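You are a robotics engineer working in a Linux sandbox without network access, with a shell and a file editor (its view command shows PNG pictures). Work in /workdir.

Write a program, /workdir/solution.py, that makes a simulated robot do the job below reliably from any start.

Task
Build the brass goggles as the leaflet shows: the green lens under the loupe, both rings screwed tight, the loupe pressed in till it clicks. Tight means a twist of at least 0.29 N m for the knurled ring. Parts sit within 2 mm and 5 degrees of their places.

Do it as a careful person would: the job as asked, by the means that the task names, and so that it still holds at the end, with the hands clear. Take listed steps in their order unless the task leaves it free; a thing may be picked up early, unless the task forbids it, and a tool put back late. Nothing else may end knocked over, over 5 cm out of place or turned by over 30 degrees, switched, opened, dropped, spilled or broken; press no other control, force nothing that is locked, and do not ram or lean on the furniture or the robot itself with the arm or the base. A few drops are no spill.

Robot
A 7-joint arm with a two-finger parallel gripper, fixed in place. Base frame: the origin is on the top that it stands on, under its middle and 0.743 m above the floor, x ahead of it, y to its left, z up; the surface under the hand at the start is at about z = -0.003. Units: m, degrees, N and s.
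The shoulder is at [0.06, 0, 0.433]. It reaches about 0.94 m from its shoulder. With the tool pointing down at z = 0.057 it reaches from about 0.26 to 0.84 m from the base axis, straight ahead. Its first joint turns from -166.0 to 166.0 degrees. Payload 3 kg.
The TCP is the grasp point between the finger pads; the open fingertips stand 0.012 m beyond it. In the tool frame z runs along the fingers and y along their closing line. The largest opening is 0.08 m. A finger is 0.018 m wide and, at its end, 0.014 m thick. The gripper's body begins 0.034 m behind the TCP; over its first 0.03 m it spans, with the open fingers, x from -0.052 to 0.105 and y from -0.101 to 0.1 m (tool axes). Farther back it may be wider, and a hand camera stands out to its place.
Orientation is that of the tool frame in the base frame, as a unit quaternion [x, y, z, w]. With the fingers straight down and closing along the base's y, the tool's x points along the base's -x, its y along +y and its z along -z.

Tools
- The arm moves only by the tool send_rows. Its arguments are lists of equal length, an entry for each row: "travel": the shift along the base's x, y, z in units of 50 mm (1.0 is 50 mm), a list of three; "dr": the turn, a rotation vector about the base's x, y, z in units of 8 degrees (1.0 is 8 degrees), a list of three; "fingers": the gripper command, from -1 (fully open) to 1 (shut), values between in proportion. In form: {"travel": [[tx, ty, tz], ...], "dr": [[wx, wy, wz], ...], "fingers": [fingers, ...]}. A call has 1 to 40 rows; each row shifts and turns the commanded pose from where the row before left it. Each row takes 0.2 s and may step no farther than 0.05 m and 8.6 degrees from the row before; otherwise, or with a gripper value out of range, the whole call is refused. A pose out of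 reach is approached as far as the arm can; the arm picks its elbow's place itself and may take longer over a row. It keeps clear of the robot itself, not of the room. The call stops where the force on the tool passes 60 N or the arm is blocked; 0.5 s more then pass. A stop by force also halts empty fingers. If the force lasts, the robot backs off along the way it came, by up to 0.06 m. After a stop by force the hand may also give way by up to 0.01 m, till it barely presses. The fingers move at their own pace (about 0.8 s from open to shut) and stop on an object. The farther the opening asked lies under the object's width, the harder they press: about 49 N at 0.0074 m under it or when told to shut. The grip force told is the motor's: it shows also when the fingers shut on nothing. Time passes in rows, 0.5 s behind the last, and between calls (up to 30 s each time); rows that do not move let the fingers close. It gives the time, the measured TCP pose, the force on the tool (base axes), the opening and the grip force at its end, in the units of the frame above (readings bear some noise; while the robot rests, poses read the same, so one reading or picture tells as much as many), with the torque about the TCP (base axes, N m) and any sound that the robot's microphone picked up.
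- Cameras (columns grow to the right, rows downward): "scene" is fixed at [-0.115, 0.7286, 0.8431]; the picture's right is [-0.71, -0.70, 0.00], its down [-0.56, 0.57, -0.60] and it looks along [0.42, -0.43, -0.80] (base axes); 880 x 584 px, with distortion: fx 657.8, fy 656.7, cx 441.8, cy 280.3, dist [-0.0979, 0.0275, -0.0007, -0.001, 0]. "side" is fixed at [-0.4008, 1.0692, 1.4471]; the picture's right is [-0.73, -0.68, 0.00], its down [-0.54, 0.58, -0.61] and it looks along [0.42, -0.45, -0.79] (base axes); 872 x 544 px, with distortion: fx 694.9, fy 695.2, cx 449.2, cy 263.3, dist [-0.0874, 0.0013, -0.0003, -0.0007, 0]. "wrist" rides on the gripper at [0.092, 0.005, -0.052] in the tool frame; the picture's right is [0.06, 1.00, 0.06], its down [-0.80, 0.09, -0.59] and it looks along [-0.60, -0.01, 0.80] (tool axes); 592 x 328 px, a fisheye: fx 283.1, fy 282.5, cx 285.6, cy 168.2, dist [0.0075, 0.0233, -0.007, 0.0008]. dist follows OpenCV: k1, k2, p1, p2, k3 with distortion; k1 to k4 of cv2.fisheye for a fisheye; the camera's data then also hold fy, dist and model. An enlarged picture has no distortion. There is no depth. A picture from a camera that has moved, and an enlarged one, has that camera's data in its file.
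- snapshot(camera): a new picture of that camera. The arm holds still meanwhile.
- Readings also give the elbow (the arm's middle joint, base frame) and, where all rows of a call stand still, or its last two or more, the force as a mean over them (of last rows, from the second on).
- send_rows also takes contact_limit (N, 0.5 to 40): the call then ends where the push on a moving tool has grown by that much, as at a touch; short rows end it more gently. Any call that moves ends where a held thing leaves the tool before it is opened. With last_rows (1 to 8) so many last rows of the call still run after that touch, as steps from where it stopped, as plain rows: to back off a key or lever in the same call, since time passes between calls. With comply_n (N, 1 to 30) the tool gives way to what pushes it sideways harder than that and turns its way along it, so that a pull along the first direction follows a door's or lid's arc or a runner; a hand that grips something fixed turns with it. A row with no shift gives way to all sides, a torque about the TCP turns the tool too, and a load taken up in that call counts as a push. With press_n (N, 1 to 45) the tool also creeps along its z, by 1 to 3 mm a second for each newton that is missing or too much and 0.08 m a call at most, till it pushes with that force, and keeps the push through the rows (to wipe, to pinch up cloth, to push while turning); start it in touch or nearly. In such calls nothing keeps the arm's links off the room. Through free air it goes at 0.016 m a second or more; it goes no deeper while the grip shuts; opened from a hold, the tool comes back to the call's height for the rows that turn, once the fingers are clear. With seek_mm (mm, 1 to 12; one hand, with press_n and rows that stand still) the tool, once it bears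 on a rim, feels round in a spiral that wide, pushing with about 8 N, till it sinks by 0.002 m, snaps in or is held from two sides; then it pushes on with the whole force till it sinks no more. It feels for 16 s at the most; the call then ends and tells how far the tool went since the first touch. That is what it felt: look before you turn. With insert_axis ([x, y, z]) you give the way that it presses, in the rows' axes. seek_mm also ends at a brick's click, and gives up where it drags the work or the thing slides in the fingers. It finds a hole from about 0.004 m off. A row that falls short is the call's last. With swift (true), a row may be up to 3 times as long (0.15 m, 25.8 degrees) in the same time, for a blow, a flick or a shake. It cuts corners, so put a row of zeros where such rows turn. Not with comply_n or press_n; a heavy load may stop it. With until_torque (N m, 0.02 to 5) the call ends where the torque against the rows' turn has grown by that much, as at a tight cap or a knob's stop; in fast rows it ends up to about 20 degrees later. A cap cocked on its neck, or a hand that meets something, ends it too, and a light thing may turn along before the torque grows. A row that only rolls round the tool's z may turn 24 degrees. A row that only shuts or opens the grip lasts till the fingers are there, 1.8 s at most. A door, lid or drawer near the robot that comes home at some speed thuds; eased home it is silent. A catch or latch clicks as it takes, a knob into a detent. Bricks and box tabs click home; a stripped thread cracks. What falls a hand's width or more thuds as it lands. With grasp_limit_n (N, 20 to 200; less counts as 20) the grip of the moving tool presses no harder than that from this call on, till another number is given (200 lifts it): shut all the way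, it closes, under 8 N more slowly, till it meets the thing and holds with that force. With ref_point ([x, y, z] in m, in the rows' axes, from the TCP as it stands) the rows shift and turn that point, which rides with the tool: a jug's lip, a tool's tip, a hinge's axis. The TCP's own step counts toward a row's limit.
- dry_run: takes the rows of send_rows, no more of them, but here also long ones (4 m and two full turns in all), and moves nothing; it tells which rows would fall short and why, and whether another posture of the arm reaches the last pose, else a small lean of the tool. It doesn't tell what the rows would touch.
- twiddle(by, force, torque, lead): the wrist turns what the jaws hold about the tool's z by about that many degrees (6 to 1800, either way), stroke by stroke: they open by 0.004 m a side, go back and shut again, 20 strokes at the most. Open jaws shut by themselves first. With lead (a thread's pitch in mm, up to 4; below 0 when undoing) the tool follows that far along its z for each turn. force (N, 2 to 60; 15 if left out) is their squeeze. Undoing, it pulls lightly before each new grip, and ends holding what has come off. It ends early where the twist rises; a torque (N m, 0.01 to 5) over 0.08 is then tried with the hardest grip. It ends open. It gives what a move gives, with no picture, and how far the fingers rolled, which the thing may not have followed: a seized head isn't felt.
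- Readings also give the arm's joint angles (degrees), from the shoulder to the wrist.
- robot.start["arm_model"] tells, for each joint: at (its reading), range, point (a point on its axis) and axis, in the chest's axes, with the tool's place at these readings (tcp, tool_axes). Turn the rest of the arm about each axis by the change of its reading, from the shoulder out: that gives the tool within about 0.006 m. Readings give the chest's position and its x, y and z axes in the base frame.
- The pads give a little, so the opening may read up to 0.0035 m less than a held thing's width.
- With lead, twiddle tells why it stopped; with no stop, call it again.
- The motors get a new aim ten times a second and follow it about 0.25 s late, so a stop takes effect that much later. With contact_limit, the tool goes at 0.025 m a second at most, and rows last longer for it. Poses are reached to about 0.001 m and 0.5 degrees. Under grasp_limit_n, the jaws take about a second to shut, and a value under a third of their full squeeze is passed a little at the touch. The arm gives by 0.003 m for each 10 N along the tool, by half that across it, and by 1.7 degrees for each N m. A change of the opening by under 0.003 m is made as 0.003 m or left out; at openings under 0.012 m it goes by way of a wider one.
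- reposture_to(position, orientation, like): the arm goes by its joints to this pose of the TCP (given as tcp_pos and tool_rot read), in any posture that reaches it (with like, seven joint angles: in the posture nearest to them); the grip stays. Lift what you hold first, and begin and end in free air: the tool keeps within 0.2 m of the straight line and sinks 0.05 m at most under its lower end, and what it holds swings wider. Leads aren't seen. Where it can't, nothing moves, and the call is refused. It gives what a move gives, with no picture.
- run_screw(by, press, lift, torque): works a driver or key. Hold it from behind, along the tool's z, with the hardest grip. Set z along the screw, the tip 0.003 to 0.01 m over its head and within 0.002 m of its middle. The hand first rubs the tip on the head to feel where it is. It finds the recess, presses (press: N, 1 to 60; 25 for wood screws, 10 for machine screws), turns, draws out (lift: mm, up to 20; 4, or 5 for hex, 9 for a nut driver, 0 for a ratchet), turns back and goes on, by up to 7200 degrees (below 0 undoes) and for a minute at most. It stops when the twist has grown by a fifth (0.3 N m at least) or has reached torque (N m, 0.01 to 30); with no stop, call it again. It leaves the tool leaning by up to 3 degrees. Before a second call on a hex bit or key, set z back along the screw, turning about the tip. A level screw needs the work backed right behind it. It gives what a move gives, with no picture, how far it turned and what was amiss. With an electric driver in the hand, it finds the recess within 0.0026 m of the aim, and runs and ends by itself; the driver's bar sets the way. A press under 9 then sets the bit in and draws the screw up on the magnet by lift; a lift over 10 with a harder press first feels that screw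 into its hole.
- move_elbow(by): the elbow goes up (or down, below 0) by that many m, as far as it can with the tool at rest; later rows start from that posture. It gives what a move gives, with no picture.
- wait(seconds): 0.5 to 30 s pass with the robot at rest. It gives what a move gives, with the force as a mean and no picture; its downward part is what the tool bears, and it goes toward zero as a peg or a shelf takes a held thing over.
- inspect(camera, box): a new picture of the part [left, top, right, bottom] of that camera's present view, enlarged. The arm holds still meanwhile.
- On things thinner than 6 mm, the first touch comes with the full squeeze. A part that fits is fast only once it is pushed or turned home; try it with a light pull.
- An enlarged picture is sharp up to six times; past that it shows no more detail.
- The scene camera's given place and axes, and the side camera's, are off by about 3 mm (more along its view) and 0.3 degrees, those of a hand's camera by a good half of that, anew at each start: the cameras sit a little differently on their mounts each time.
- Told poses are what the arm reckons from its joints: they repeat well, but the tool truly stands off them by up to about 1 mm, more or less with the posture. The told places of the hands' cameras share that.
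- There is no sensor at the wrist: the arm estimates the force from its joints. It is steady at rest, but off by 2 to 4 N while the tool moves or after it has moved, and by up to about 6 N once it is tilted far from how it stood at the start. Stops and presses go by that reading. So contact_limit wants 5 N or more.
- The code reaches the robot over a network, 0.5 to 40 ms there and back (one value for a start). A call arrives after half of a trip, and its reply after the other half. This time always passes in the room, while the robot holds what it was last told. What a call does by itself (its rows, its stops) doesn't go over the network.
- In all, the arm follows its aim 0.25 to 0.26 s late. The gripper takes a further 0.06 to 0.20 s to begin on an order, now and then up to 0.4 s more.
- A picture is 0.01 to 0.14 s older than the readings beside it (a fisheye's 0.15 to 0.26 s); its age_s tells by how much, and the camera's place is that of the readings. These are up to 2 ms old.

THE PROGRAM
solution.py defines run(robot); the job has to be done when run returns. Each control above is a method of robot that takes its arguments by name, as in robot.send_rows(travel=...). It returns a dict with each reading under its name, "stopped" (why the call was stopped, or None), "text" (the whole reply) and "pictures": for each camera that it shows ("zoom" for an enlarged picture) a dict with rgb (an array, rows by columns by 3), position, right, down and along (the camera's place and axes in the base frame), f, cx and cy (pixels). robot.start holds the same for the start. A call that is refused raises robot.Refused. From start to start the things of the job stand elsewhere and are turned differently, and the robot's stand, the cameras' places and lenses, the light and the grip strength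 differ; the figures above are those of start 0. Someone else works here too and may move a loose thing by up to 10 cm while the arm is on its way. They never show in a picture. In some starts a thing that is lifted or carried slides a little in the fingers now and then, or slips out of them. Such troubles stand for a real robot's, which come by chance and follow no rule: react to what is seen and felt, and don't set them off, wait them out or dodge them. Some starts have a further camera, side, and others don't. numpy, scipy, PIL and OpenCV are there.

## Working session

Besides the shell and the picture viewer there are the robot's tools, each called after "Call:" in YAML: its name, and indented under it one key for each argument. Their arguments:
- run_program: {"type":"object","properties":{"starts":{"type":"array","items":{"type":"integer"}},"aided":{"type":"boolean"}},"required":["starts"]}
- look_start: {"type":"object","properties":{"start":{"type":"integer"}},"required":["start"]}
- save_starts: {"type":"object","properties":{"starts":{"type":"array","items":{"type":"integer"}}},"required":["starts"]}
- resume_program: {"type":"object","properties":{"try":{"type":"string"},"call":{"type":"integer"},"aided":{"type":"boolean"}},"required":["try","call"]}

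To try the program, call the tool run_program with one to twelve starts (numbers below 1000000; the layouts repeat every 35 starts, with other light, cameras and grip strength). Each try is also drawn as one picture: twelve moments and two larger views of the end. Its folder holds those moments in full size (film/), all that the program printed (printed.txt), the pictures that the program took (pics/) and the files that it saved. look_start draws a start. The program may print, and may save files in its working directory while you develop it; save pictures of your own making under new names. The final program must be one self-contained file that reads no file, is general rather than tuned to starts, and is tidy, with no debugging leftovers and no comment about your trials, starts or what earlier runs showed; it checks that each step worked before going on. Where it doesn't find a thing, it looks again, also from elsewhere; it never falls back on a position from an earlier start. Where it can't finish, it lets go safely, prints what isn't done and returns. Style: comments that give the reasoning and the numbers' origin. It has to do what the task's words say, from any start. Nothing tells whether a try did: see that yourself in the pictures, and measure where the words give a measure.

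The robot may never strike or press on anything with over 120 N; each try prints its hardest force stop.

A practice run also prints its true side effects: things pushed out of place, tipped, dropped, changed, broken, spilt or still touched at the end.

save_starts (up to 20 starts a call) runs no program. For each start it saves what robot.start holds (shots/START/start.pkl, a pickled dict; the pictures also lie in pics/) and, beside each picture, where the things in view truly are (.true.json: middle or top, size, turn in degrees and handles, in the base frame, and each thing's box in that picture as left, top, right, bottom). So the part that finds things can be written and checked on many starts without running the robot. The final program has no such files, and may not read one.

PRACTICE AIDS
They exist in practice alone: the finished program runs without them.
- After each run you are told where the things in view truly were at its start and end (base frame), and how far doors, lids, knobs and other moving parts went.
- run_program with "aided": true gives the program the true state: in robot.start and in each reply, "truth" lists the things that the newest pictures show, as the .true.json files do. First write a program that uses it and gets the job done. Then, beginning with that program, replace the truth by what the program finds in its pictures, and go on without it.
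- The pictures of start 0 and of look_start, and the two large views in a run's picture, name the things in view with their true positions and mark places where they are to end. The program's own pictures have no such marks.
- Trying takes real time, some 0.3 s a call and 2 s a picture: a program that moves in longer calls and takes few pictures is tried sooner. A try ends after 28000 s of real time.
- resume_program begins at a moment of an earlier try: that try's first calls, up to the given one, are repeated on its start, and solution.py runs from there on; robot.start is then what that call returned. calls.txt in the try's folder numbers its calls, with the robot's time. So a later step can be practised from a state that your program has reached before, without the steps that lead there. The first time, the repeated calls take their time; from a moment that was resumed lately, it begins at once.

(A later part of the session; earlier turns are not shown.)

Call:
run_program:
  starts: [167,168,169,170,173,174,178,180,183,186]

```text
start 167: the program ran to its end; ended at 937 s after 500 calls; force stops 0; side effects: none; picture: runs/024_start167/film.png
truly, at the start (base frame, m): red lens middle [-0.008, 0.506, 0.001], turned 111.0 degrees; lens guard middle [0.116, 0.549, -0.001], turned -67.0 degrees; green lens middle [0.216, 0.161, 0.001], turned 4.0 degrees; lens guard middle [0.123, 0.408, -0.001], turned 57.0 degrees; knurled ring middle [0.285, 0.454, 0.003], turned -162.0 degrees; knurled ring middle [0.347, 0.349, 0.003], turned -7.0 degrees; clip-on loupe middle [0.354, 0.227, 0.003], turned 175.0 degrees; leaflet middle [0.49, 0.516, 0.121], turned -83.0 degrees; goggle frame middle [0.213, 0.454, 0.017], turned -85.0 degrees
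truly, at the end (base frame, m): red lens middle [0.207, 0.49, 0.03], turned 92.0 degrees; lens guard middle [0.207, 0.49, 0.035], turned -85.0 degrees; green lens middle [0.214, 0.418, 0.03], turned 154.0 degrees; lens guard middle [0.214, 0.419, 0.035], turned 34.0 degrees; knurled ring middle [0.214, 0.418, 0.034], turned 50.0 degrees; knurled ring middle [0.208, 0.49, 0.034], turned -145.0 degrees; clip-on loupe middle [0.224, 0.41, 0.037], turned -85.0 degrees; goggle frame middle [0.214, 0.454, 0.017], turned -85.0 degrees; leaflet middle [0.49, 0.516, 0.121], turned -83.0 degrees
The goggles are built.

start 168: the program ran to its end; ended at 1285 s after 669 calls; force stops 0; side effects: none; picture: runs/024_start168/film.png
truly, at the start (base frame, m): red lens middle [0.19, 0.477, 0.007], turned -145.0 degrees; lens guard middle [0.194, 0.366, 0.005], turned -49.0 degrees; green lens middle [0.263, 0.223, 0.007], turned 102.0 degrees; lens guard middle [0.368, 0.408, 0.005], turned -23.0 degrees; knurled ring middle [0.335, 0.751, 0.009], turned -115.0 degrees; knurled ring middle [0.367, 0.588, 0.009], turned 40.0 degrees; clip-on loupe middle [0.344, 0.026, 0.01], turned -70.0 degrees; goggle frame middle [0.299, 0.423, 0.024], turned -92.0 degrees; leaflet middle [0.586, 0.435, 0.139], turned -91.0 degrees
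truly, at the end (base frame, m): red lens middle [0.298, 0.461, 0.037], turned -158.0 degrees; lens guard middle [0.294, 0.386, 0.043], turned -33.0 degrees; green lens middle [0.294, 0.385, 0.037], turned -146.0 degrees; lens guard middle [0.298, 0.462, 0.043], turned -38.0 degrees; knurled ring middle [0.298, 0.461, 0.042], turned 28.0 degrees; knurled ring middle [0.294, 0.385, 0.042], turned -165.0 degrees; clip-on loupe middle [0.303, 0.375, 0.045], turned -93.0 degrees; goggle frame middle [0.299, 0.423, 0.024], turned -92.0 degrees; leaflet middle [0.586, 0.435, 0.139], turned -91.0 degrees
The goggles are built.

start 169: the program ran to its end; ended at 658 s after 296 calls; force stops 0; side effects: none; picture: runs/024_start169/film.png
truly, at the start (base frame, m): 
truly, at the end (base frame, m): red lens middle [0.36, 0.533, 0.031], turned -114.0 degrees; lens guard middle [0.36, 0.533, 0.036], turned 84.0 degrees; green lens middle [0.353, 0.462, 0.031], turned 115.0 degrees; lens guard middle [0.353, 0.462, 0.036], turned -37.0 degrees; knurled ring middle [0.353, 0.462, 0.035], turned -86.0 degrees; knurled ring middle [0.245, 0.78, 0.004], turned -76.0 degrees; clip-on loupe middle [0.25, 0.213, 0.005], turned 161.0 degrees; goggle frame middle [0.359, 0.497, 0.019], turned -96.0 degrees; leaflet middle [0.615, 0.571, 0.119], turned -112.0 degrees
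Stopped because the hand cannot get at the red lens. Not done: screw a ring over the red lens; click the loupe in; take the hand away

start 170: the program ran to its end; ended at 1404 s after 719 calls; force stops 0; side effects: none; picture: runs/024_start170/film.png
truly, at the start (base frame, m): red lens middle [0.129, 0.532, 0.001], turned 48.0 degrees; lens guard middle [0.146, 0.311, -0.001], turned -90.0 degrees; green lens middle [0.35, 0.409, 0.001], turned 174.0 degrees; lens guard middle [0.251, 0.271, -0.001], turned -87.0 degrees; knurled ring middle [0.263, 0.731, 0.003], turned -82.0 degrees; knurled ring middle [0.164, 0.384, 0.003], turned 81.0 degrees; clip-on loupe middle [0.312, 0.268, 0.004], turned -151.0 degrees; goggle frame middle [0.279, 0.426, 0.017], turned -93.0 degrees
truly, at the end (base frame, m): red lens middle [0.278, 0.461, 0.03], turned 26.0 degrees; lens guard middle [0.274, 0.39, 0.035], turned -34.0 degrees; green lens middle [0.273, 0.389, 0.03], turned 145.0 degrees; lens guard middle [0.278, 0.461, 0.035], turned 86.0 degrees; knurled ring middle [0.278, 0.461, 0.034], turned 38.0 degrees; knurled ring middle [0.273, 0.39, 0.034], turned -177.0 degrees; clip-on loupe middle [0.408, 0.203, 0.015], turned -111.0 degrees
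Stopped because the loupe is nowhere to be seen. Not done: click the loupe in; take the hand away

start 173: the program ran to its end; ended at 884 s after 474 calls; force stops 0; side effects: none; picture: runs/024_start173/film.png
truly, at the start (base frame, m): red lens middle [0.312, 0.757, 0.001], turned 125.0 degrees; lens guard middle [0.434, 0.727, -0.002], turned -13.0 degrees; green lens middle [0.462, 0.59, 0.001], turned -137.0 degrees; lens guard middle [0.237, 0.39, -0.002], turned -96.0 degrees; knurled ring middle [0.227, 0.608, 0.002], turned -70.0 degrees; knurled ring middle [0.454, 0.37, 0.002], turned 105.0 degrees; clip-on loupe middle [0.287, 0.292, 0.003], turned 30.0 degrees; goggle frame middle [0.335, 0.516, 0.017], turned -93.0 degrees
truly, at the end (base frame, m): red lens middle [0.333, 0.552, 0.029], turned 110.0 degrees; lens guard middle [0.334, 0.552, 0.035], turned 144.0 degrees; green lens middle [0.329, 0.48, 0.029], turned -134.0 degrees; lens guard middle [0.329, 0.48, 0.035], turned -154.0 degrees; knurled ring middle [0.334, 0.552, 0.033], turned 137.0 degrees; knurled ring middle [0.329, 0.48, 0.033], turned -15.0 degrees; clip-on loupe middle [0.338, 0.471, 0.037], turned -94.0 degrees; goggle frame middle [0.334, 0.516, 0.017], turned -94.0 degrees; leaflet middle [0.626, 0.472, 0.127], turned -96.0 degrees
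The goggles are built.

start 174: the program ran to its end; ended at 1298 s after 699 calls; force stops 0; side effects: none; picture: runs/024_start174/film.png
truly, at the start (base frame, m): red lens middle [0.23, 0.653, -0.001], turned 180.0 degrees; lens guard middle [0.217, 0.419, -0.004], turned -9.0 degrees; green lens middle [0.262, 0.353, -0.001], turned 18.0 degrees; lens guard middle [0.416, 0.246, -0.004], turned 131.0 degrees; knurled ring middle [0.451, 0.464, 0.001], turned 110.0 degrees; knurled ring middle [0.189, 0.351, 0.001], turned 143.0 degrees; clip-on loupe middle [0.341, 0.014, 0.002], turned -91.0 degrees; goggle frame middle [0.343, 0.381, 0.017], turned -95.0 degrees
truly, at the end (base frame, m): red lens middle [0.344, 0.422, 0.031], turned 156.0 degrees; lens guard middle [0.336, 0.342, 0.036], turned -35.0 degrees; green lens middle [0.336, 0.343, 0.031], turned 8.0 degrees; lens guard middle [0.344, 0.422, 0.036], turned 136.0 degrees; knurled ring middle [0.344, 0.422, 0.035], turned -138.0 degrees; knurled ring middle [0.335, 0.342, 0.035], turned -132.0 degrees; clip-on loupe middle [0.344, 0.332, 0.039], turned -96.0 degrees; goggle frame middle [0.343, 0.382, 0.017], turned -96.0 degrees; leaflet middle [0.638, 0.321, 0.12], turned -94.0 degrees
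The goggles are built.

start 178: the program ran to its end; ended at 1147 s after 709 calls; force stops 0; side effects: none; picture: runs/024_start178/film.png
truly, at the start (base frame, m): red lens middle [0.266, 0.206, -0.001], turned -68.0 degrees; lens guard middle [0.398, 0.403, -0.003], turned 167.0 degrees; green lens middle [0.24, 0.321, -0.001], turned 100.0 degrees; lens guard middle [0.363, 0.554, -0.003], turned -172.0 degrees; knurled ring middle [0.298, 0.737, 0.001], turned 68.0 degrees; knurled ring middle [0.104, 0.48, 0.001], turned -71.0 degrees; clip-on loupe middle [0.388, 0.537, 0.006], turned -146.0 degrees; gold filament spool middle [0.548, 0.055, 0.023], turned -104.0 degrees; rivet box middle [0.288, -0.001, 0.017], turned 5.0 degrees; leaflet middle [0.562, 0.433, 0.129], turned -92.0 degrees; goggle frame middle [0.285, 0.488, 0.015], turned -93.0 degrees
truly, at the end (base frame, m): red lens middle [0.285, 0.524, 0.028], turned -119.0 degrees; lens guard middle [0.28, 0.453, 0.033], turned -155.0 degrees; green lens middle [0.28, 0.453, 0.028], turned 112.0 degrees; lens guard middle [0.285, 0.524, 0.033], turned -154.0 degrees; knurled ring middle [0.284, 0.524, 0.032], turned -15.0 degrees; knurled ring middle [0.28, 0.453, 0.032], turned -178.0 degrees; clip-on loupe middle [0.288, 0.443, 0.035], turned -95.0 degrees; goggle frame middle [0.285, 0.488, 0.015], turned -94.0 degrees; leaflet middle [0.562, 0.433, 0.129], turned -92.0 degrees
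The goggles are built.

start 180: the program ran to its end; ended at 855 s after 469 calls; force stops 0; side effects: none; picture: runs/024_start180/film.png
truly, at the start (base frame, m): red lens middle [0.209, 0.605, 0.001], turned -116.0 degrees; lens guard middle [0.383, 0.481, -0.002], turned -117.0 degrees; green lens middle [0.415, 0.17, 0.001], turned -37.0 degrees; lens guard middle [0.318, 0.03, -0.002], turned -57.0 degrees; knurled ring middle [0.399, 0.63, 0.003], turned -107.0 degrees; knurled ring middle [0.31, 0.199, 0.003], turned 138.0 degrees; clip-on loupe middle [0.348, 0.536, 0.004], turned 143.0 degrees; leaflet middle [0.56, 0.402, 0.119], turned -86.0 degrees; goggle frame middle [0.267, 0.373, 0.019], turned -83.0 degrees
truly, at the end (base frame, m): red lens middle [0.26, 0.414, 0.033], turned -134.0 degrees; lens guard middle [0.259, 0.413, 0.039], turned -84.0 degrees; green lens middle [0.268, 0.333, 0.033], turned -4.0 degrees; lens guard middle [0.267, 0.333, 0.039], turned 96.0 degrees; knurled ring middle [0.26, 0.413, 0.038], turned 36.0 degrees; knurled ring middle [0.268, 0.333, 0.038], turned -111.0 degrees; clip-on loupe middle [0.279, 0.324, 0.041], turned -84.0 degrees; goggle frame middle [0.267, 0.373, 0.019], turned -84.0 degrees; leaflet middle [0.56, 0.402, 0.119], turned -86.0 degrees
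The goggles are built.

start 183: the program ran to its end; ended at 1051 s after 651 calls; force stops 0; side effects: none; picture: runs/024_start183/film.png
truly, at the start (base frame, m): red lens middle [0.438, 0.36, 0.003], turned -18.0 degrees; lens guard middle [0.286, 0.587, 0.0], turned 65.0 degrees; green lens middle [0.21, 0.467, 0.003], turned 95.0 degrees; lens guard middle [0.409, 0.639, 0.0], turned 33.0 degrees; knurled ring middle [0.391, 0.053, 0.004], turned 118.0 degrees; knurled ring middle [0.4, 0.211, 0.004], turned -156.0 degrees; clip-on loupe middle [0.331, 0.146, 0.006], turned 9.0 degrees; goggle frame middle [0.323, 0.422, 0.02], turned -91.0 degrees
truly, at the end (base frame, m): red lens middle [0.321, 0.461, 0.034], turned 25.0 degrees; lens guard middle [0.319, 0.384, 0.039], turned 30.0 degrees; green lens middle [0.319, 0.383, 0.034], turned 76.0 degrees; lens guard middle [0.321, 0.461, 0.039], turned 30.0 degrees; knurled ring middle [0.321, 0.461, 0.038], turned 177.0 degrees; knurled ring middle [0.319, 0.383, 0.038], turned -68.0 degrees; clip-on loupe middle [0.328, 0.373, 0.042], turned -91.0 degrees; goggle frame middle [0.323, 0.422, 0.02], turned -91.0 degrees; leaflet middle [0.631, 0.507, 0.133], turned -90.0 degrees
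The goggles are built.

start 186: the program ran to its end; ended at 677 s after 315 calls; force stops 0; side effects: none; picture: runs/024_start186/film.png
truly, at the start (base frame, m): red lens middle [0.113, 0.406, 0.0], turned -12.0 degrees; lens guard middle [0.378, 0.561, -0.002], turned -143.0 degrees; green lens middle [0.292, 0.708, 0.0], turned -170.0 degrees; lens guard middle [0.236, 0.32, -0.002], turned -102.0 degrees; knurled ring middle [0.232, 0.761, 0.002], turned -122.0 degrees; knurled ring middle [0.408, 0.32, 0.002], turned 107.0 degrees; clip-on loupe middle [0.191, 0.447, 0.003], turned -143.0 degrees; leaflet middle [0.576, 0.512, 0.115], turned -85.0 degrees; goggle frame middle [0.283, 0.498, 0.019], turned -88.0 degrees
truly, at the end (base frame, m): red lens middle [0.278, 0.538, 0.032], turned -26.0 degrees; lens guard middle [0.278, 0.539, 0.038], turned -149.0 degrees; green lens middle [0.28, 0.457, 0.032], turned 164.0 degrees; lens guard middle [0.28, 0.457, 0.038], turned -29.0 degrees; knurled ring middle [0.232, 0.761, 0.002], turned -122.0 degrees; knurled ring middle [0.281, 0.457, 0.037], turned 104.0 degrees; clip-on loupe middle [0.191, 0.447, 0.003], turned -143.0 degrees; goggle frame middle [0.283, 0.498, 0.019], turned -89.0 degrees; leaflet middle [0.576, 0.512, 0.115], turned -85.0 degrees
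Stopped because the hand cannot get at the red lens. Not done: screw a ring over the red lens; click the loupe in; take the hand away
```

```bash
cd /workdir && ls && ls runs 2>/dev/null | tail -20; wc -l src/*.py
```

```text
dev
my
pics
runs
shots
solution.py
src
start0
023_start157
023_start158
023_start159
023_start160
023_start161
023_start162
023_start163
023_start164
023_start165
023_start166
024_start167
024_start168
024_start169
024_start170
024_start173
024_start174
024_start178
024_start180
024_start183
024_start186
   95 src/p1_head.py
  216 src/p2_shapes.py
  504 src/p3_vision.py
  167 src/p4_arm.py
  173 src/p5_pilot.py
  215 src/p6_scout.py
  517 src/p7_job.py
 1887 total
```

```bash
cd /workdir && cat src/p7_job.py
```

```text
# ---------------------------------------------------------------------------------------
# Grips
# ---------------------------------------------------------------------------------------

# How far over a round part's foot the fingertips take it; half of a lens sinks into its cup.
TIP_HEIGHT = {RED_LENS: 8.9, GREEN_LENS: 8.9, GUARD: 2, RING: 4}


class Pinch:
    """Two opposite sides of a part for the pads to close on, in the part's own frame and mm:
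    their distance, the point midway, the possible closing lines, and points of each side."""

    def __init__(self, across, centre, lines, sides):
        self.across, self.centre, self.lines = across, centre, lines
        self.sides = np.array(sides)[..., :3]

    def width(self, thing):
        return self.across * thing.scale


def wall(shape):
    """The pinch across a round part, or across the loupe's knob."""
    low, high, radius = shape.solids[0].figures[:3]
    return Pinch(2 * radius, (low + high) / 2 * Z, circle(1, 0, 24)[:, :3],
                 [segment(low * Z, high * Z, 12)])


# The loupe's lens is in the way of a finger that leans over its knob. From the knob's back to
# the far rim of the lens, though, it can be taken at any lean; and its lens, which stands on
# edge when it lies, can nearly always be reached by its two faces.
SPAN = Pinch(49.6, (18.9, 0, 42), turn(np.outer(np.add.outer((0, 180), (-12, 0, 12)), Z))[:, :3, 0],
             [segment((0, 0, 39.2), (0, 0, 48), 8), segment((31.1, 0, 39.6), (31.1, 0, 44.6), 8)])
FACES = Pinch(5, (31.1, 0, 42.1), np.array([Z, -Z]), [circle(11.9, 42.1, 24, (31.1, 0))])


def round_grips(thing):
    """Tool poses that take an upright round part by its wall, and their costs. In a tight
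    place the pads' very edges will do."""
    heading, lean, higher, aside = grid(np.arange(0, 360, 7.5), np.arange(-32, 33, 8), (0, 2.5),
                                        (0, -10, 10))
    corner = 9 * np.abs(np.sin(np.radians(lean)))       # a leaning fingertip's corner dips
    height = np.maximum(TIP_HEIGHT[thing.shape] * thing.size, 1.5 + corner) + higher
    tips = np.outer(height, Z) + aside[:, None] * turn(np.outer(heading, Z))[:, :3, 0]
    goals = thing.pose @ pose(tips * MM) @ pointing_down(heading, lean) @ pose(-TIP * Z)
    return goals, np.abs(lean) / 6 + higher + np.abs(aside) / 2


def way_in(grips, width):
    """From where the hand goes in to each grip, and the openings that its fingers pass."""
    return -0.065 * grips[:, :3, 2], (width + 3.5 * MM, width + 9 * MM)


def lowest(tools, parts):
    """How low some balls on the tool come at each of its poses."""
    return (tools[..., 2, :3] @ parts[:, :3].T + tools[..., 2, 3:] - parts[:, 3]).min(-1)


def rests(held, tilt):
    """The two poses over the origin in which the hand can lay a part down at some tilt."""
    if held.shape is LOUPE:
        spins = (-LOUPE_ROLL, LOUPE_ROLL)
    else:
        spins = (-90, 90) - bearing(held.pose[1, :3])       # the closing line lies level
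    places = turn(-tilt * Y) @ turn(np.outer(spins, Z)) @ pose(-held.shape.middle * held.scale * Z)
    return np.array([pose(-held.at(place).points()[:, 2].min() * Z) @ place for place in places])


def turning_grips(pilot, thing, pinch, tilt, height=0.0):
    """Grips by which a part, however it lies, can be set down with its axis at some tilt,
    `height` over the bench. For each direction of the fingers the grip with room that has the
    part deepest between the pads is kept; the shallower that is, the more it costs."""
    fingers = np.vstack([finger_balls(pinch.width(thing) + more * MM) for more in (3.5, 9)])
    fingers = fingers[fingers[:, 2] > -15 * MM] + (0, 0, 0, 1.2 * MM)
    parts = np.vstack([fingers, pilot.hand + (0, 0, 0, 6 * MM)])
    lines = pinch.lines @ thing.pose[:3, :3].T
    offsets = np.column_stack(grid(np.arange(-12, 13), 0, np.arange(-3, 18, 0.6))) * MM
    grips, costs = [thing.pose], [np.inf]
    for line, lean in itertools.product(lines[np.abs(lines[:, 2]) < 0.45], range(-64, 65, 4)):
        level = unit(np.cross(Z, line))
        centred = (pose(thing.point(*pinch.centre), np.c_[level, line, np.cross(level, line)])
                   @ turn(lean * Y))
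        held = thing.at(inverse(centred) @ thing.pose)
        x, _, z = np.moveaxis(carried(held.pose, pinch.sides * held.scale)
                              + offsets[:, None, None], -1, 0) / MM
        hold = (np.minimum(9 - np.abs(x), 9 - np.abs(z - 3)) / 5).clip(0, 1).mean(2).min(1)
        tools = centred @ pose(-offsets)
        laid = (rests(held, tilt) @ inverse(held.pose))[:, None] @ pose(-offsets)
        fits = ((hold > 0.1) & (lowest(laid, parts).max(0) > -height)
                & (lowest(tools, parts) > pilot.room.level))
        fits[fits] = pilot.tool_gap(tools[fits], fingers) > 0
        if fits.any():
            grips.append(tools[(fits * hold).argmax()])
            costs.append(1.5 / (fits * hold).max())
    return np.array(grips), np.array(costs)


# ---------------------------------------------------------------------------------------
# The job
# ---------------------------------------------------------------------------------------

HOVER = 0.022   # how far over the first touch a part is checked, with its seat still in sight

# What goes on each cup, from the bottom up.
STACKS = [("frame", "green lens", "first guard", "first ring"),
          ("frame", "red lens", "second guard", "second ring")]

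# Where a round part's foot comes to lie in the frame, how far over that it may first touch, and
# how near it must be before it is let go (mm). A ring comes to lie on the start of its thread,
# near which it is never lifted again, for it would take the frame along. Three turns of 1.5 mm
# pitch then draw it down.
SEAT = {RED_LENS: (LEDGE, 8, 3), GREEN_LENS: (LEDGE, 8, 3), GUARD: (CUP_TOP, 8, 3),
        RING: (37.2, 12, 6)}
PITCH, TIGHT_FOOT = 1.5, 32.5
STAND_SEAT = STAND_SOCKET_TOP - PEG_LENGTH

# In N m. Tight is 0.29; a reading scatters by 0.1, and the wrist's friction adds up to 0.25.
SNUG_TWIST, TIGHT_TWIST, AMPLE_TWIST = 0.22, 0.36, 0.55


class Builder:
    """The steps of the job. Each begins from where things are, so it can be tried again."""

    def __init__(self, robot):
        self.arm, self.things = Arm(robot), {}
        camera = Camera(robot.snapshot(camera="wrist")["pictures"]["wrist"], self.arm.tool)
        self.pilot = Pilot(self.arm, camera, self.things)
        self.scout = Scout(self.arm, camera, self.pilot)
        self.taken = None       # the held part's name, its width, and where the tool took it

    def pick(self, name, pinch, goals, costs):
        """Takes a part by the best of the grips, after a last look that it is still there."""
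        arm, thing = self.arm, self.things[name]
        width = pinch.width(thing)
        backs, openings = way_in(goals, width)
        index = self.pilot.reach(goals, costs, backs, openings)
        view = self.scout.zoom(thing.middle, 0.045)
        if not self.scout.measure(name, [view], thing, freedom(3, 1, 1, thing.shape is LOUPE)):
            self.scout.lose(name, thing)
            raise Setback(f"the {name} is no longer where it was")
        seen = self.things[name]
        if length(seen.middle - thing.middle) > 6 * MM or abs(seen.tilt - thing.tilt) > 5:
            raise Setback(f"the {name} has shifted")
        goal = pose(seen.middle - thing.middle) @ goals[index]
        arm.jaws(max(openings))
        if (not arm.line(pose(backs[index] / 8) @ goal, contact_limit=TOUCH)
                or arm.feel(goal) > 2.5 * MM):
            self.scout.lose(name, seen)
            raise Setback(f"the fingers met something on their way to the {name}")
        arm.jaws(0, grasp_limit_n=200 if thing.shape is LOUPE else 35)
        if abs(arm.opening - width) > 2.5 * MM:
            self.scout.lose(name, seen)
            raise Setback(f"the fingers missed the {name}")
        self.taken = name, width, goal
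        self.pilot.held = seen.at(inverse(goal) @ self.things.pop(name).pose)
        # An upright part may sit in something, so it is drawn out along its axis.
        arm.shift(0.04 * (seen.pose[:3, 2] if seen.tilt < 20 else Z), speed=0.04)
        self.measure_held()

    def take(self, name, pinch, grips_for):
        """Picks a part; one that lies so that no grip has room is first laid out better."""
        for _ in range(4):
            with contextlib.suppress(NoRoom):
                return self.pick(name, pinch, *grips_for(self.scout.where(name)))
            self.lay_out(name)
        raise Setback(f"the {name} does not come to lie right")

    def lay_out(self, name):
        """Moves a part to a clear spot, and turns it as near upright as the hand can. That is
        by a quarter turn at most, so one that is upside down goes by way of its edge."""
        thing = self.scout.where(name)
        if thing.shape is LOUPE:
            ways = [(pinch, 90) for pinch in (FACES, SPAN, wall(LOUPE))]
        else:
            ways = [(wall(thing.shape), tilt) for tilt in (0, 90, 97, 180)]
        for pinch, tilt in ways:
            with contextlib.suppress(NoRoom):
                self.pick(name, pinch, *turning_grips(self.pilot, thing, pinch, tilt))
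                break
        else:
            raise Setback(f"the hand cannot get at the {name}")
        self.put_down(tilt)

    def put_down(self, tilt):
        """Lays the held part on a clear spot; the loupe so that its next grip has room."""
        pilot, held = self.pilot, self.pilot.held
        spots, costs = self.scout.clear_spots()
        way, spot, heading = grid((0, 1), range(len(spots)), np.arange(0, 360, 20))
        places = pose(spots[spot]) @ turn(np.outer(heading, Z)) @ rests(held, tilt)[way]
        # A little chance keeps a part from being laid down in the same awkward way twice.
        costs = costs[spot] + 2 * RANDOM.random(len(spot))
        for side in (way == 0, way == 1) if held.shape is LOUPE else ():
            first = held.at(places[side][0])
            grips, holds = turning_grips(pilot, first, SPAN, 0, STAND_SEAT * held.scale)
            grips = places[side] @ inverse(first.pose) @ grips[holds.argmin()]
            costs[side] += pilot.weigh(grips, 0, *way_in(grips, SPAN.width(held)))[0].clip(0, 30)
        self.lower(None, places, costs, 0, 3 * MM)
        self.let_go()
        self.scout.look_again(self.taken[0])

    def measure_held(self):
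        """Sees how the part lies in the fingers now; it may have slid."""
        held = self.pilot.held
        guess, loupe = held.at(self.arm.tool @ held.pose), held.shape is LOUPE
        view = self.scout.zoom(guess.middle, 0.055 if loupe else 0.04)
        for spread in (freedom(2, 2, 4, 4 * loupe), freedom(4, 4, 10, 10 * loupe)):
            share, seen = fit([view], guess, spread, tries=16)
            if share > FOUND:
                self.pilot.held = seen.at(inverse(view.tool) @ seen.pose)
                return
        raise Setback(f"the {self.taken[0]} is not in the fingers as it was taken")

    def lower(self, base, seats, costs, depth, allowance):
        """Lowers the held part into the best of the seats. It may touch `depth` above the seat
        and must get within `allowance` of it. The part and the thing that it goes onto, its
        base, are measured from one pose of the arm, so that the arm's own errors cancel."""
        arm, pilot, scout = self.arm, self.pilot, self.scout
        sure = base == "frame"      # the rings may hide the frame, but its jig keeps it in place
        for _ in range(6):
            planned = seats @ inverse(pilot.held.pose)
            index = pilot.reach(planned, costs, (depth + HOVER) * Z)
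            if base:
                before, point = self.things[base], seats[index, :3, 3]
                view = scout.zoom(point, 0.05)
                doubt = not (scout.measure(base, [view], before, freedom(1.5, 0.5, 0, 0.5)) or sure)
                if doubt and length(scout.look_again(base).middle - before.middle) > 5 * MM:
                    raise Setback(f"the {base} has shifted")
                seats = pose(self.things[base].point(*before.local(point)) - point) @ seats
                if doubt:
                    sure = True
                    continue
            self.measure_held()
            goal = seats[index] @ inverse(pilot.held.pose)
            if (length((goal - planned[index])[:3, 3]) > 4 * MM
                    or length(turn_between(goal, planned[index])) > 4):
                continue
            if arm.line(pose((depth + 3 * MM) * Z) @ goal, contact_limit=TOUCH):
                if arm.feel(pose(-MM * Z) @ goal) > allowance + MM and base:
                    arm.wiggle()
                if (arm.tool - goal)[2, 3] < allowance:
                    return
            arm.line(pose((depth + HOVER) * Z) @ goal, 0.03)
        raise Setback(f"the {self.taken[0]} does not go into its seat")

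    def let_go(self):
        """Opens a little, rises clear, and only then opens wide."""
        arm, held = self.arm, self.pilot.held
        if held:
            self.things[self.taken[0]], self.pilot.held = held.at(arm.tool @ held.pose), None
        arm.jaws(max(arm.asked, arm.opening + 10 * MM * (arm.asked == 0)))
        if arm.tool[2, 3] < 0.1:
            arm.shift(0.05 * Z)
        arm.jaws(FULL_OPENING)

    def lies_at(self, name, seat, within):
        """Whether a part, as last seen, stands upright at a point of the frame (in its mm)."""
        thing = self.scout.where(name)
        off = self.things["frame"].local(thing.pose[:3, 3]) - seat
        return max(length(off[:2]), abs(off[2])) < within and thing.tilt < 3.5

    def view_seat(self, seat, count):
        """Close views of a point of the frame. They also tell how the frame lies now, for it
        has a little play in its jig."""
        frame = self.things["frame"]
        views = self.scout.close_views(frame.point(*seat) + 0.012 * Z, 0.055, count)
        self.scout.measure("frame", views, frame, freedom(1, 0.4, 0, 1))
        return views

    def check(self, name, seat, within):
        """Looks whether a part that was let go sits in its seat; in doubt, from more sides."""
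        for count in (2, 4):
            views = self.view_seat(seat, count)
            found = self.scout.measure(name, views, self.things[name],
                                       freedom(1.5, 1.5, 3, 2 * (name == "loupe")))
            if found and self.lies_at(name, seat, within):
                return
        if not found:
            self.scout.lose(name, self.things[name])
        raise Setback(f"the {name} does not sit right")

    def survey(self):
        self.arm.jaws(FULL_OPENING)
        self.arm.shift(max(0.37 - self.arm.tool[2, 3], 0) * Z, speed=0.15)
        self.scout.take_stock()

    def uncover(self, name):
        """Takes the loupe away to its stand if it lies across a part."""
        way_up = self.things[name].points() + np.linspace(0, 0.03, 7)[:, None, None] * Z
        if "loupe" in self.things and self.things["loupe"].distance(way_up).min() < 3 * MM:
            self.stand_loupe()

    def make_room(self):
        """Moves out any part that the hand could hardly get at once the cups are built up."""
        frame, things = self.things["frame"], self.things
        rings = {cup: Thing(RING, pose(frame.point(*cup, CUP_TOP)), frame.size) for cup in CUPS}
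        for name in STACKS[0][1:] + STACKS[1][1:]:
            thing = self.scout.where(name)
            if frame.distance(thing.middle) < 0.1:
                pinch, (grips, costs) = wall(thing.shape), round_grips(thing)
                things.update(rings)
                later = self.pilot.weigh(grips, costs, *way_in(grips, pinch.width(thing)))[0]
                for cup in CUPS:
                    del things[cup]
                if np.isfinite(later).sum() < 10:
                    self.uncover(name)
                    with contextlib.suppress(NoRoom):
                        self.pick(name, pinch, grips, costs)
                    if self.pilot.held:
                        self.put_down(0)

    def mount(self, name, cup):
        """Sets a lens, a guard or a ring on one of the cups."""
        shape, base = SHAPES[name], STACKS[cup][STACKS[cup].index(name) - 1]
        foot, depth, allowance = SEAT[shape]
        seat = np.r_[CUPS[cup], foot]
        if self.lies_at(name, seat, 1.5):
            return
        if base != "frame":
            self.mount(base, cup)       # in case it has come off again
        self.uncover(name)
        self.take(name, wall(shape), round_grips)
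        # A part has to pass over the one beneath it, which has a little play on its cup.
        frame = self.things["frame"]
        point = frame.point(*seat)
        if base != "frame":
            point[:2] = self.things[base].middle[:2]
        # A guard's spokes go along the strap, as on the leaflet. Leaning fingers would meet the
        # cup before a lens is right down, so they may let it slide the last bit.
        spin, short = grid(np.arange(0, 360, 60 if shape is GUARD else 10), (0, 1.5, 3, 4.5))
        seats = pose(point + np.outer(short, Z) * MM, frame.pose[:3, :3]) @ turn(np.outer(spin, Z))
        self.lower(base, seats, 2 * short, depth * frame.scale, allowance * MM)
        self.let_go()
        self.check(name, seat, 1.5)

    def tighten(self, opening):
        """Turns the ring on in small steps with the hardest grip; its seat stiffens by only
        0.05 N m a degree. Tells the twist reached, over what the wrist reads when it turns
        nothing; only the mean of three steps counts, or one less twice its scatter."""
        arm = self.arm
        idle = np.mean([arm.roll(1) for _ in range(5)])
        arm.jaws(0, grasp_limit_n=200)
        twists, reached = [0, 0], 0
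        while reached < AMPLE_TWIST and len(twists) < 16:
            twists.append(arm.roll(2) - idle)
            reached = max(reached, np.mean(twists[-3:]), twists[-1] - 0.2)
        arm.jaws(opening)
        return reached

    def screw_down(self, ring, first, stroke, opening):
        """Turns a ring clockwise, stroke by stroke from the first pose, and tells whether it
        got tight. A light grip runs it down, so that it cannot be driven hard into its seat."""
        arm, rolled, snug, before = self.arm, 0, False, 0
        fall = max(self.things["frame"].local(ring.pose[:3, 3])[2] - TIGHT_FOOT, 0)

        def sunk(angle):
            return pose(-min(PITCH * angle / 360, fall) * ring.scale * Z) @ first

        while rolled < 5 * 360:
            arm.line(sunk(rolled))
            if snug:
                twist = self.tighten(opening)
                # Where the pads slide short of an ample twist, two tight turns are the proof.
                if twist >= AMPLE_TWIST or min(twist, before) > TIGHT_TWIST:
                    return True
                snug, before = twist > SNUG_TWIST, twist
            else:
                arm.jaws(0, grasp_limit_n=20)
                if abs(arm.opening - wall(RING).width(ring)) > 2.5 * MM:
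                    return False
                free = arm.line(sunk(rolled + stroke) @ turn(stroke * Z), until_torque=0.35)
                snug = not free or arm.torque[2] > SNUG_TWIST or rolled > 3 * 360
                arm.jaws(opening)
            rolled += max(length(turn_between(first, arm.tool)), 10)
        return False

    def screw_on(self, name, cup):
        """Sets a ring on its thread, runs it down, and draws it tight."""
        arm, pilot, tight = self.arm, self.pilot, np.r_[CUPS[cup], TIGHT_FOOT]
        if not self.lies_at(name, tight + 2 * Z, 4.2):          # not on its thread yet
            self.mount(name, cup)
        frame, ring = self.things["frame"], self.things[name]
        # The gap between the rings is 24 mm, so the 14 mm fingers may open only a little.
        opening = wall(RING).width(ring) + 5 * MM
        centre = np.r_[frame.point(*tight)[:2], ring.point(0, 0, TIP_HEIGHT[RING])[2] + TIP]
        goals = pose(centre) @ pointing_down(np.arange(0, 360, 10), 0)
        room = pilot.roll_room(goals, pilot.weigh(goals, 0, 0.04 * Z, [opening])[1])
        index = pilot.reach(goals, np.where(room > 10, 500 / (room + 1), np.inf), 0.04 * Z, [opening])
        arm.jaws(opening + 2 * MM)
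        if not arm.line(goals[index], 0.02, contact_limit=TOUCH):
            self.scout.lose(name, ring)
            raise Setback(f"the fingers met something on their way to the {name}")
        arm.jaws(opening)
        done = self.screw_down(ring, goals[index] @ turn(-room[index] * Z), 2 * room[index], opening)
        self.let_go()
        self.things[name] = ring.at(pose(frame.point(*tight)))
        self.check(name, tight, 1.5)
        if not done:
            raise Setback(f"the {name} is not tight")

    def plugging_grips(self, pinch, seats, easy_lean):
        """Grips on the loupe, costed also by how well it can then be plugged into one of the
        seats: with room for the arm, with little lean, and not seen end-on by the camera."""
        loupe, pilot = self.things["loupe"], self.pilot
        grips, costs = turning_grips(pilot, loupe, pinch, 0, seats[0, 2, 3] - pilot.room.level)
        axes = loupe.pose[:3, 2] @ grips[:, :3, :3]
        costs += ((angle_between(axes, -Z) / easy_lean) ** 2
                  + 8 * (axes @ unit(self.scout.camera.mount[:3, 3])) ** 4)
        return grips, np.min([pilot.weigh(seat @ inverse(loupe.pose) @ grips, costs, 0.033 * Z,
                                          [pinch.width(loupe) + more for more in (0, 0.01)])[0]
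                              for seat in seats], 0)

    def stand_loupe(self):
        """The loupe lies on its side, but must be held from above to go into the frame; its
        stand holds it upright while the hand changes its grip."""
        if self.scout.where("loupe").tilt < 25:
            return
        stand = self.scout.where("stand")
        seats = (stand.pose @ pose(STAND_SEAT * stand.scale * Z)
                 @ turn(np.outer((45, 135, 225, 315), Z)))      # the square peg fits four ways
        self.take("loupe", SPAN, lambda _: self.plugging_grips(SPAN, seats, 45))
        self.lower("stand", seats, 0, PEG_LENGTH * stand.scale, 4 * MM)
        self.let_go()
        if self.scout.look_again("loupe").tilt > 25:
            raise Setback("the loupe does not stand in its stand")

    def press(self, most):
        """Pushes down in steps of 5 N until something clicks, giving way to any push sideways:
        the arm yields by 0.3 mm a newton along the tool and by half that across it."""
        arm = self.arm
        first, floor = arm.force * (1, 1, 0), arm.tool[2, 3] - 7 * MM
        for _ in range(16):
            if arm.clicked or arm.force[2] > most or arm.tool[2, 3] < floor:
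                break
            arm.shift((arm.force - first) * (0.1, 0.1, 0) * MM - 1.5 * MM * Z)
        arm.line(arm.tool)

    def fit_loupe(self):
        """Plugs the loupe into the frame, with its lens over the green one."""
        arm, scale = self.arm, self.things["frame"].scale
        seat = np.r_[SOCKET_AT, SOCKET_TOP - PEG_LENGTH]
        if not self.lies_at("loupe", seat, 4):
            self.stand_loupe()
            self.view_seat(seat, 3)
            seats = self.things["frame"].pose @ pose(seat * scale) @ turn([225 * Z])
            self.pick("loupe", wall(LOUPE), *self.plugging_grips(wall(LOUPE), seats, 8))
            arm.clicked = False
            self.lower("frame", seats, 0, PEG_LENGTH * scale, 5 * MM)
            self.press(25)                      # more would slide the knob through the pads
            self.let_go()
        if not arm.clicked:
            top = self.things["loupe"].point(0, 0, LOUPE_LENGTH)
            goals = pose(top + (TIP + 4 * MM) * Z) @ pointing_down(np.arange(0, 360, 15), 0)
            arm.jaws(0)
            goal = goals[self.pilot.reach(goals, 0, 0.02 * Z)]
            arm.line(pose(-8 * MM * Z) @ goal, 0.01, contact_limit=TOUCH)
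            self.press(48)                      # push fits take up to 42 N; the arm stops at 60
            self.let_go()
        self.check("loupe", seat, 1.2)
        if not arm.clicked:
            raise Setback("the loupe has not clicked")

    def recover(self):
        """Frees the hand after a setback. A part still held is set down where it came from, or
        failing that where it is."""
        arm, pilot, held = self.arm, self.pilot, self.pilot.held
        arm.rest()
        if held:
            name, width, origin = self.taken
            with contextlib.suppress(Setback):
                if arm.opening > width - 3 * MM:
                    with contextlib.suppress(NoRoom):
                        pilot.reach((pose(0.03 * Z) @ origin)[None], 0)
                    arm.shift((origin - arm.aim)[2, 3] * Z, speed=0.015, contact_limit=TOUCH)
            pilot.held = None
            self.scout.lose(name, held.at(arm.tool @ held.pose))
        with contextlib.suppress(Setback):
            self.let_go()

    def withdraw(self):
        next(self.scout.viewpoints(self.things["frame"].middle, 0.3, 1))

    def steps(self):
        """The leaflet's steps in order, each as (title, method, its arguments)."""
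        return [("find the kit", self.survey),
                ("make room round the frame", self.make_room),
                ("set the green lens in its cup", self.mount, "green lens", 0),
                ("set the red lens in its cup", self.mount, "red lens", 1),
                ("put a guard over the green lens", self.mount, "first guard", 0),
                ("put a guard over the red lens", self.mount, "second guard", 1),
                ("screw a ring over the green lens", self.screw_on, "first ring", 0),
                ("screw a ring over the red lens", self.screw_on, "second ring", 1),
                ("click the loupe in", self.fit_loupe),
                ("take the hand away", self.withdraw)]

    def build(self):
        """Takes the steps one by one; a step that keeps failing ends the job."""
        steps = self.steps()
        for index, (_, step, *arguments) in enumerate(steps):
            reasons = []
            while len(reasons) < 10 and max(map(reasons.count, reasons), default=0) < 4:
                self.pilot.whim = 2 * len(reasons)
                try:
                    step(*arguments)
                    break
                except Exception as setback:    # whatever it was, the hand must come free safely
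                    reasons.append(str(setback))
                    self.recover()
            else:
                print(f"Stopped because {reasons[-1]}. Not done:",
                      "; ".join(title for title, *_ in steps[index:]))
                return
        print("The goggles are built.")


def run(robot):
    Builder(robot).build()
```

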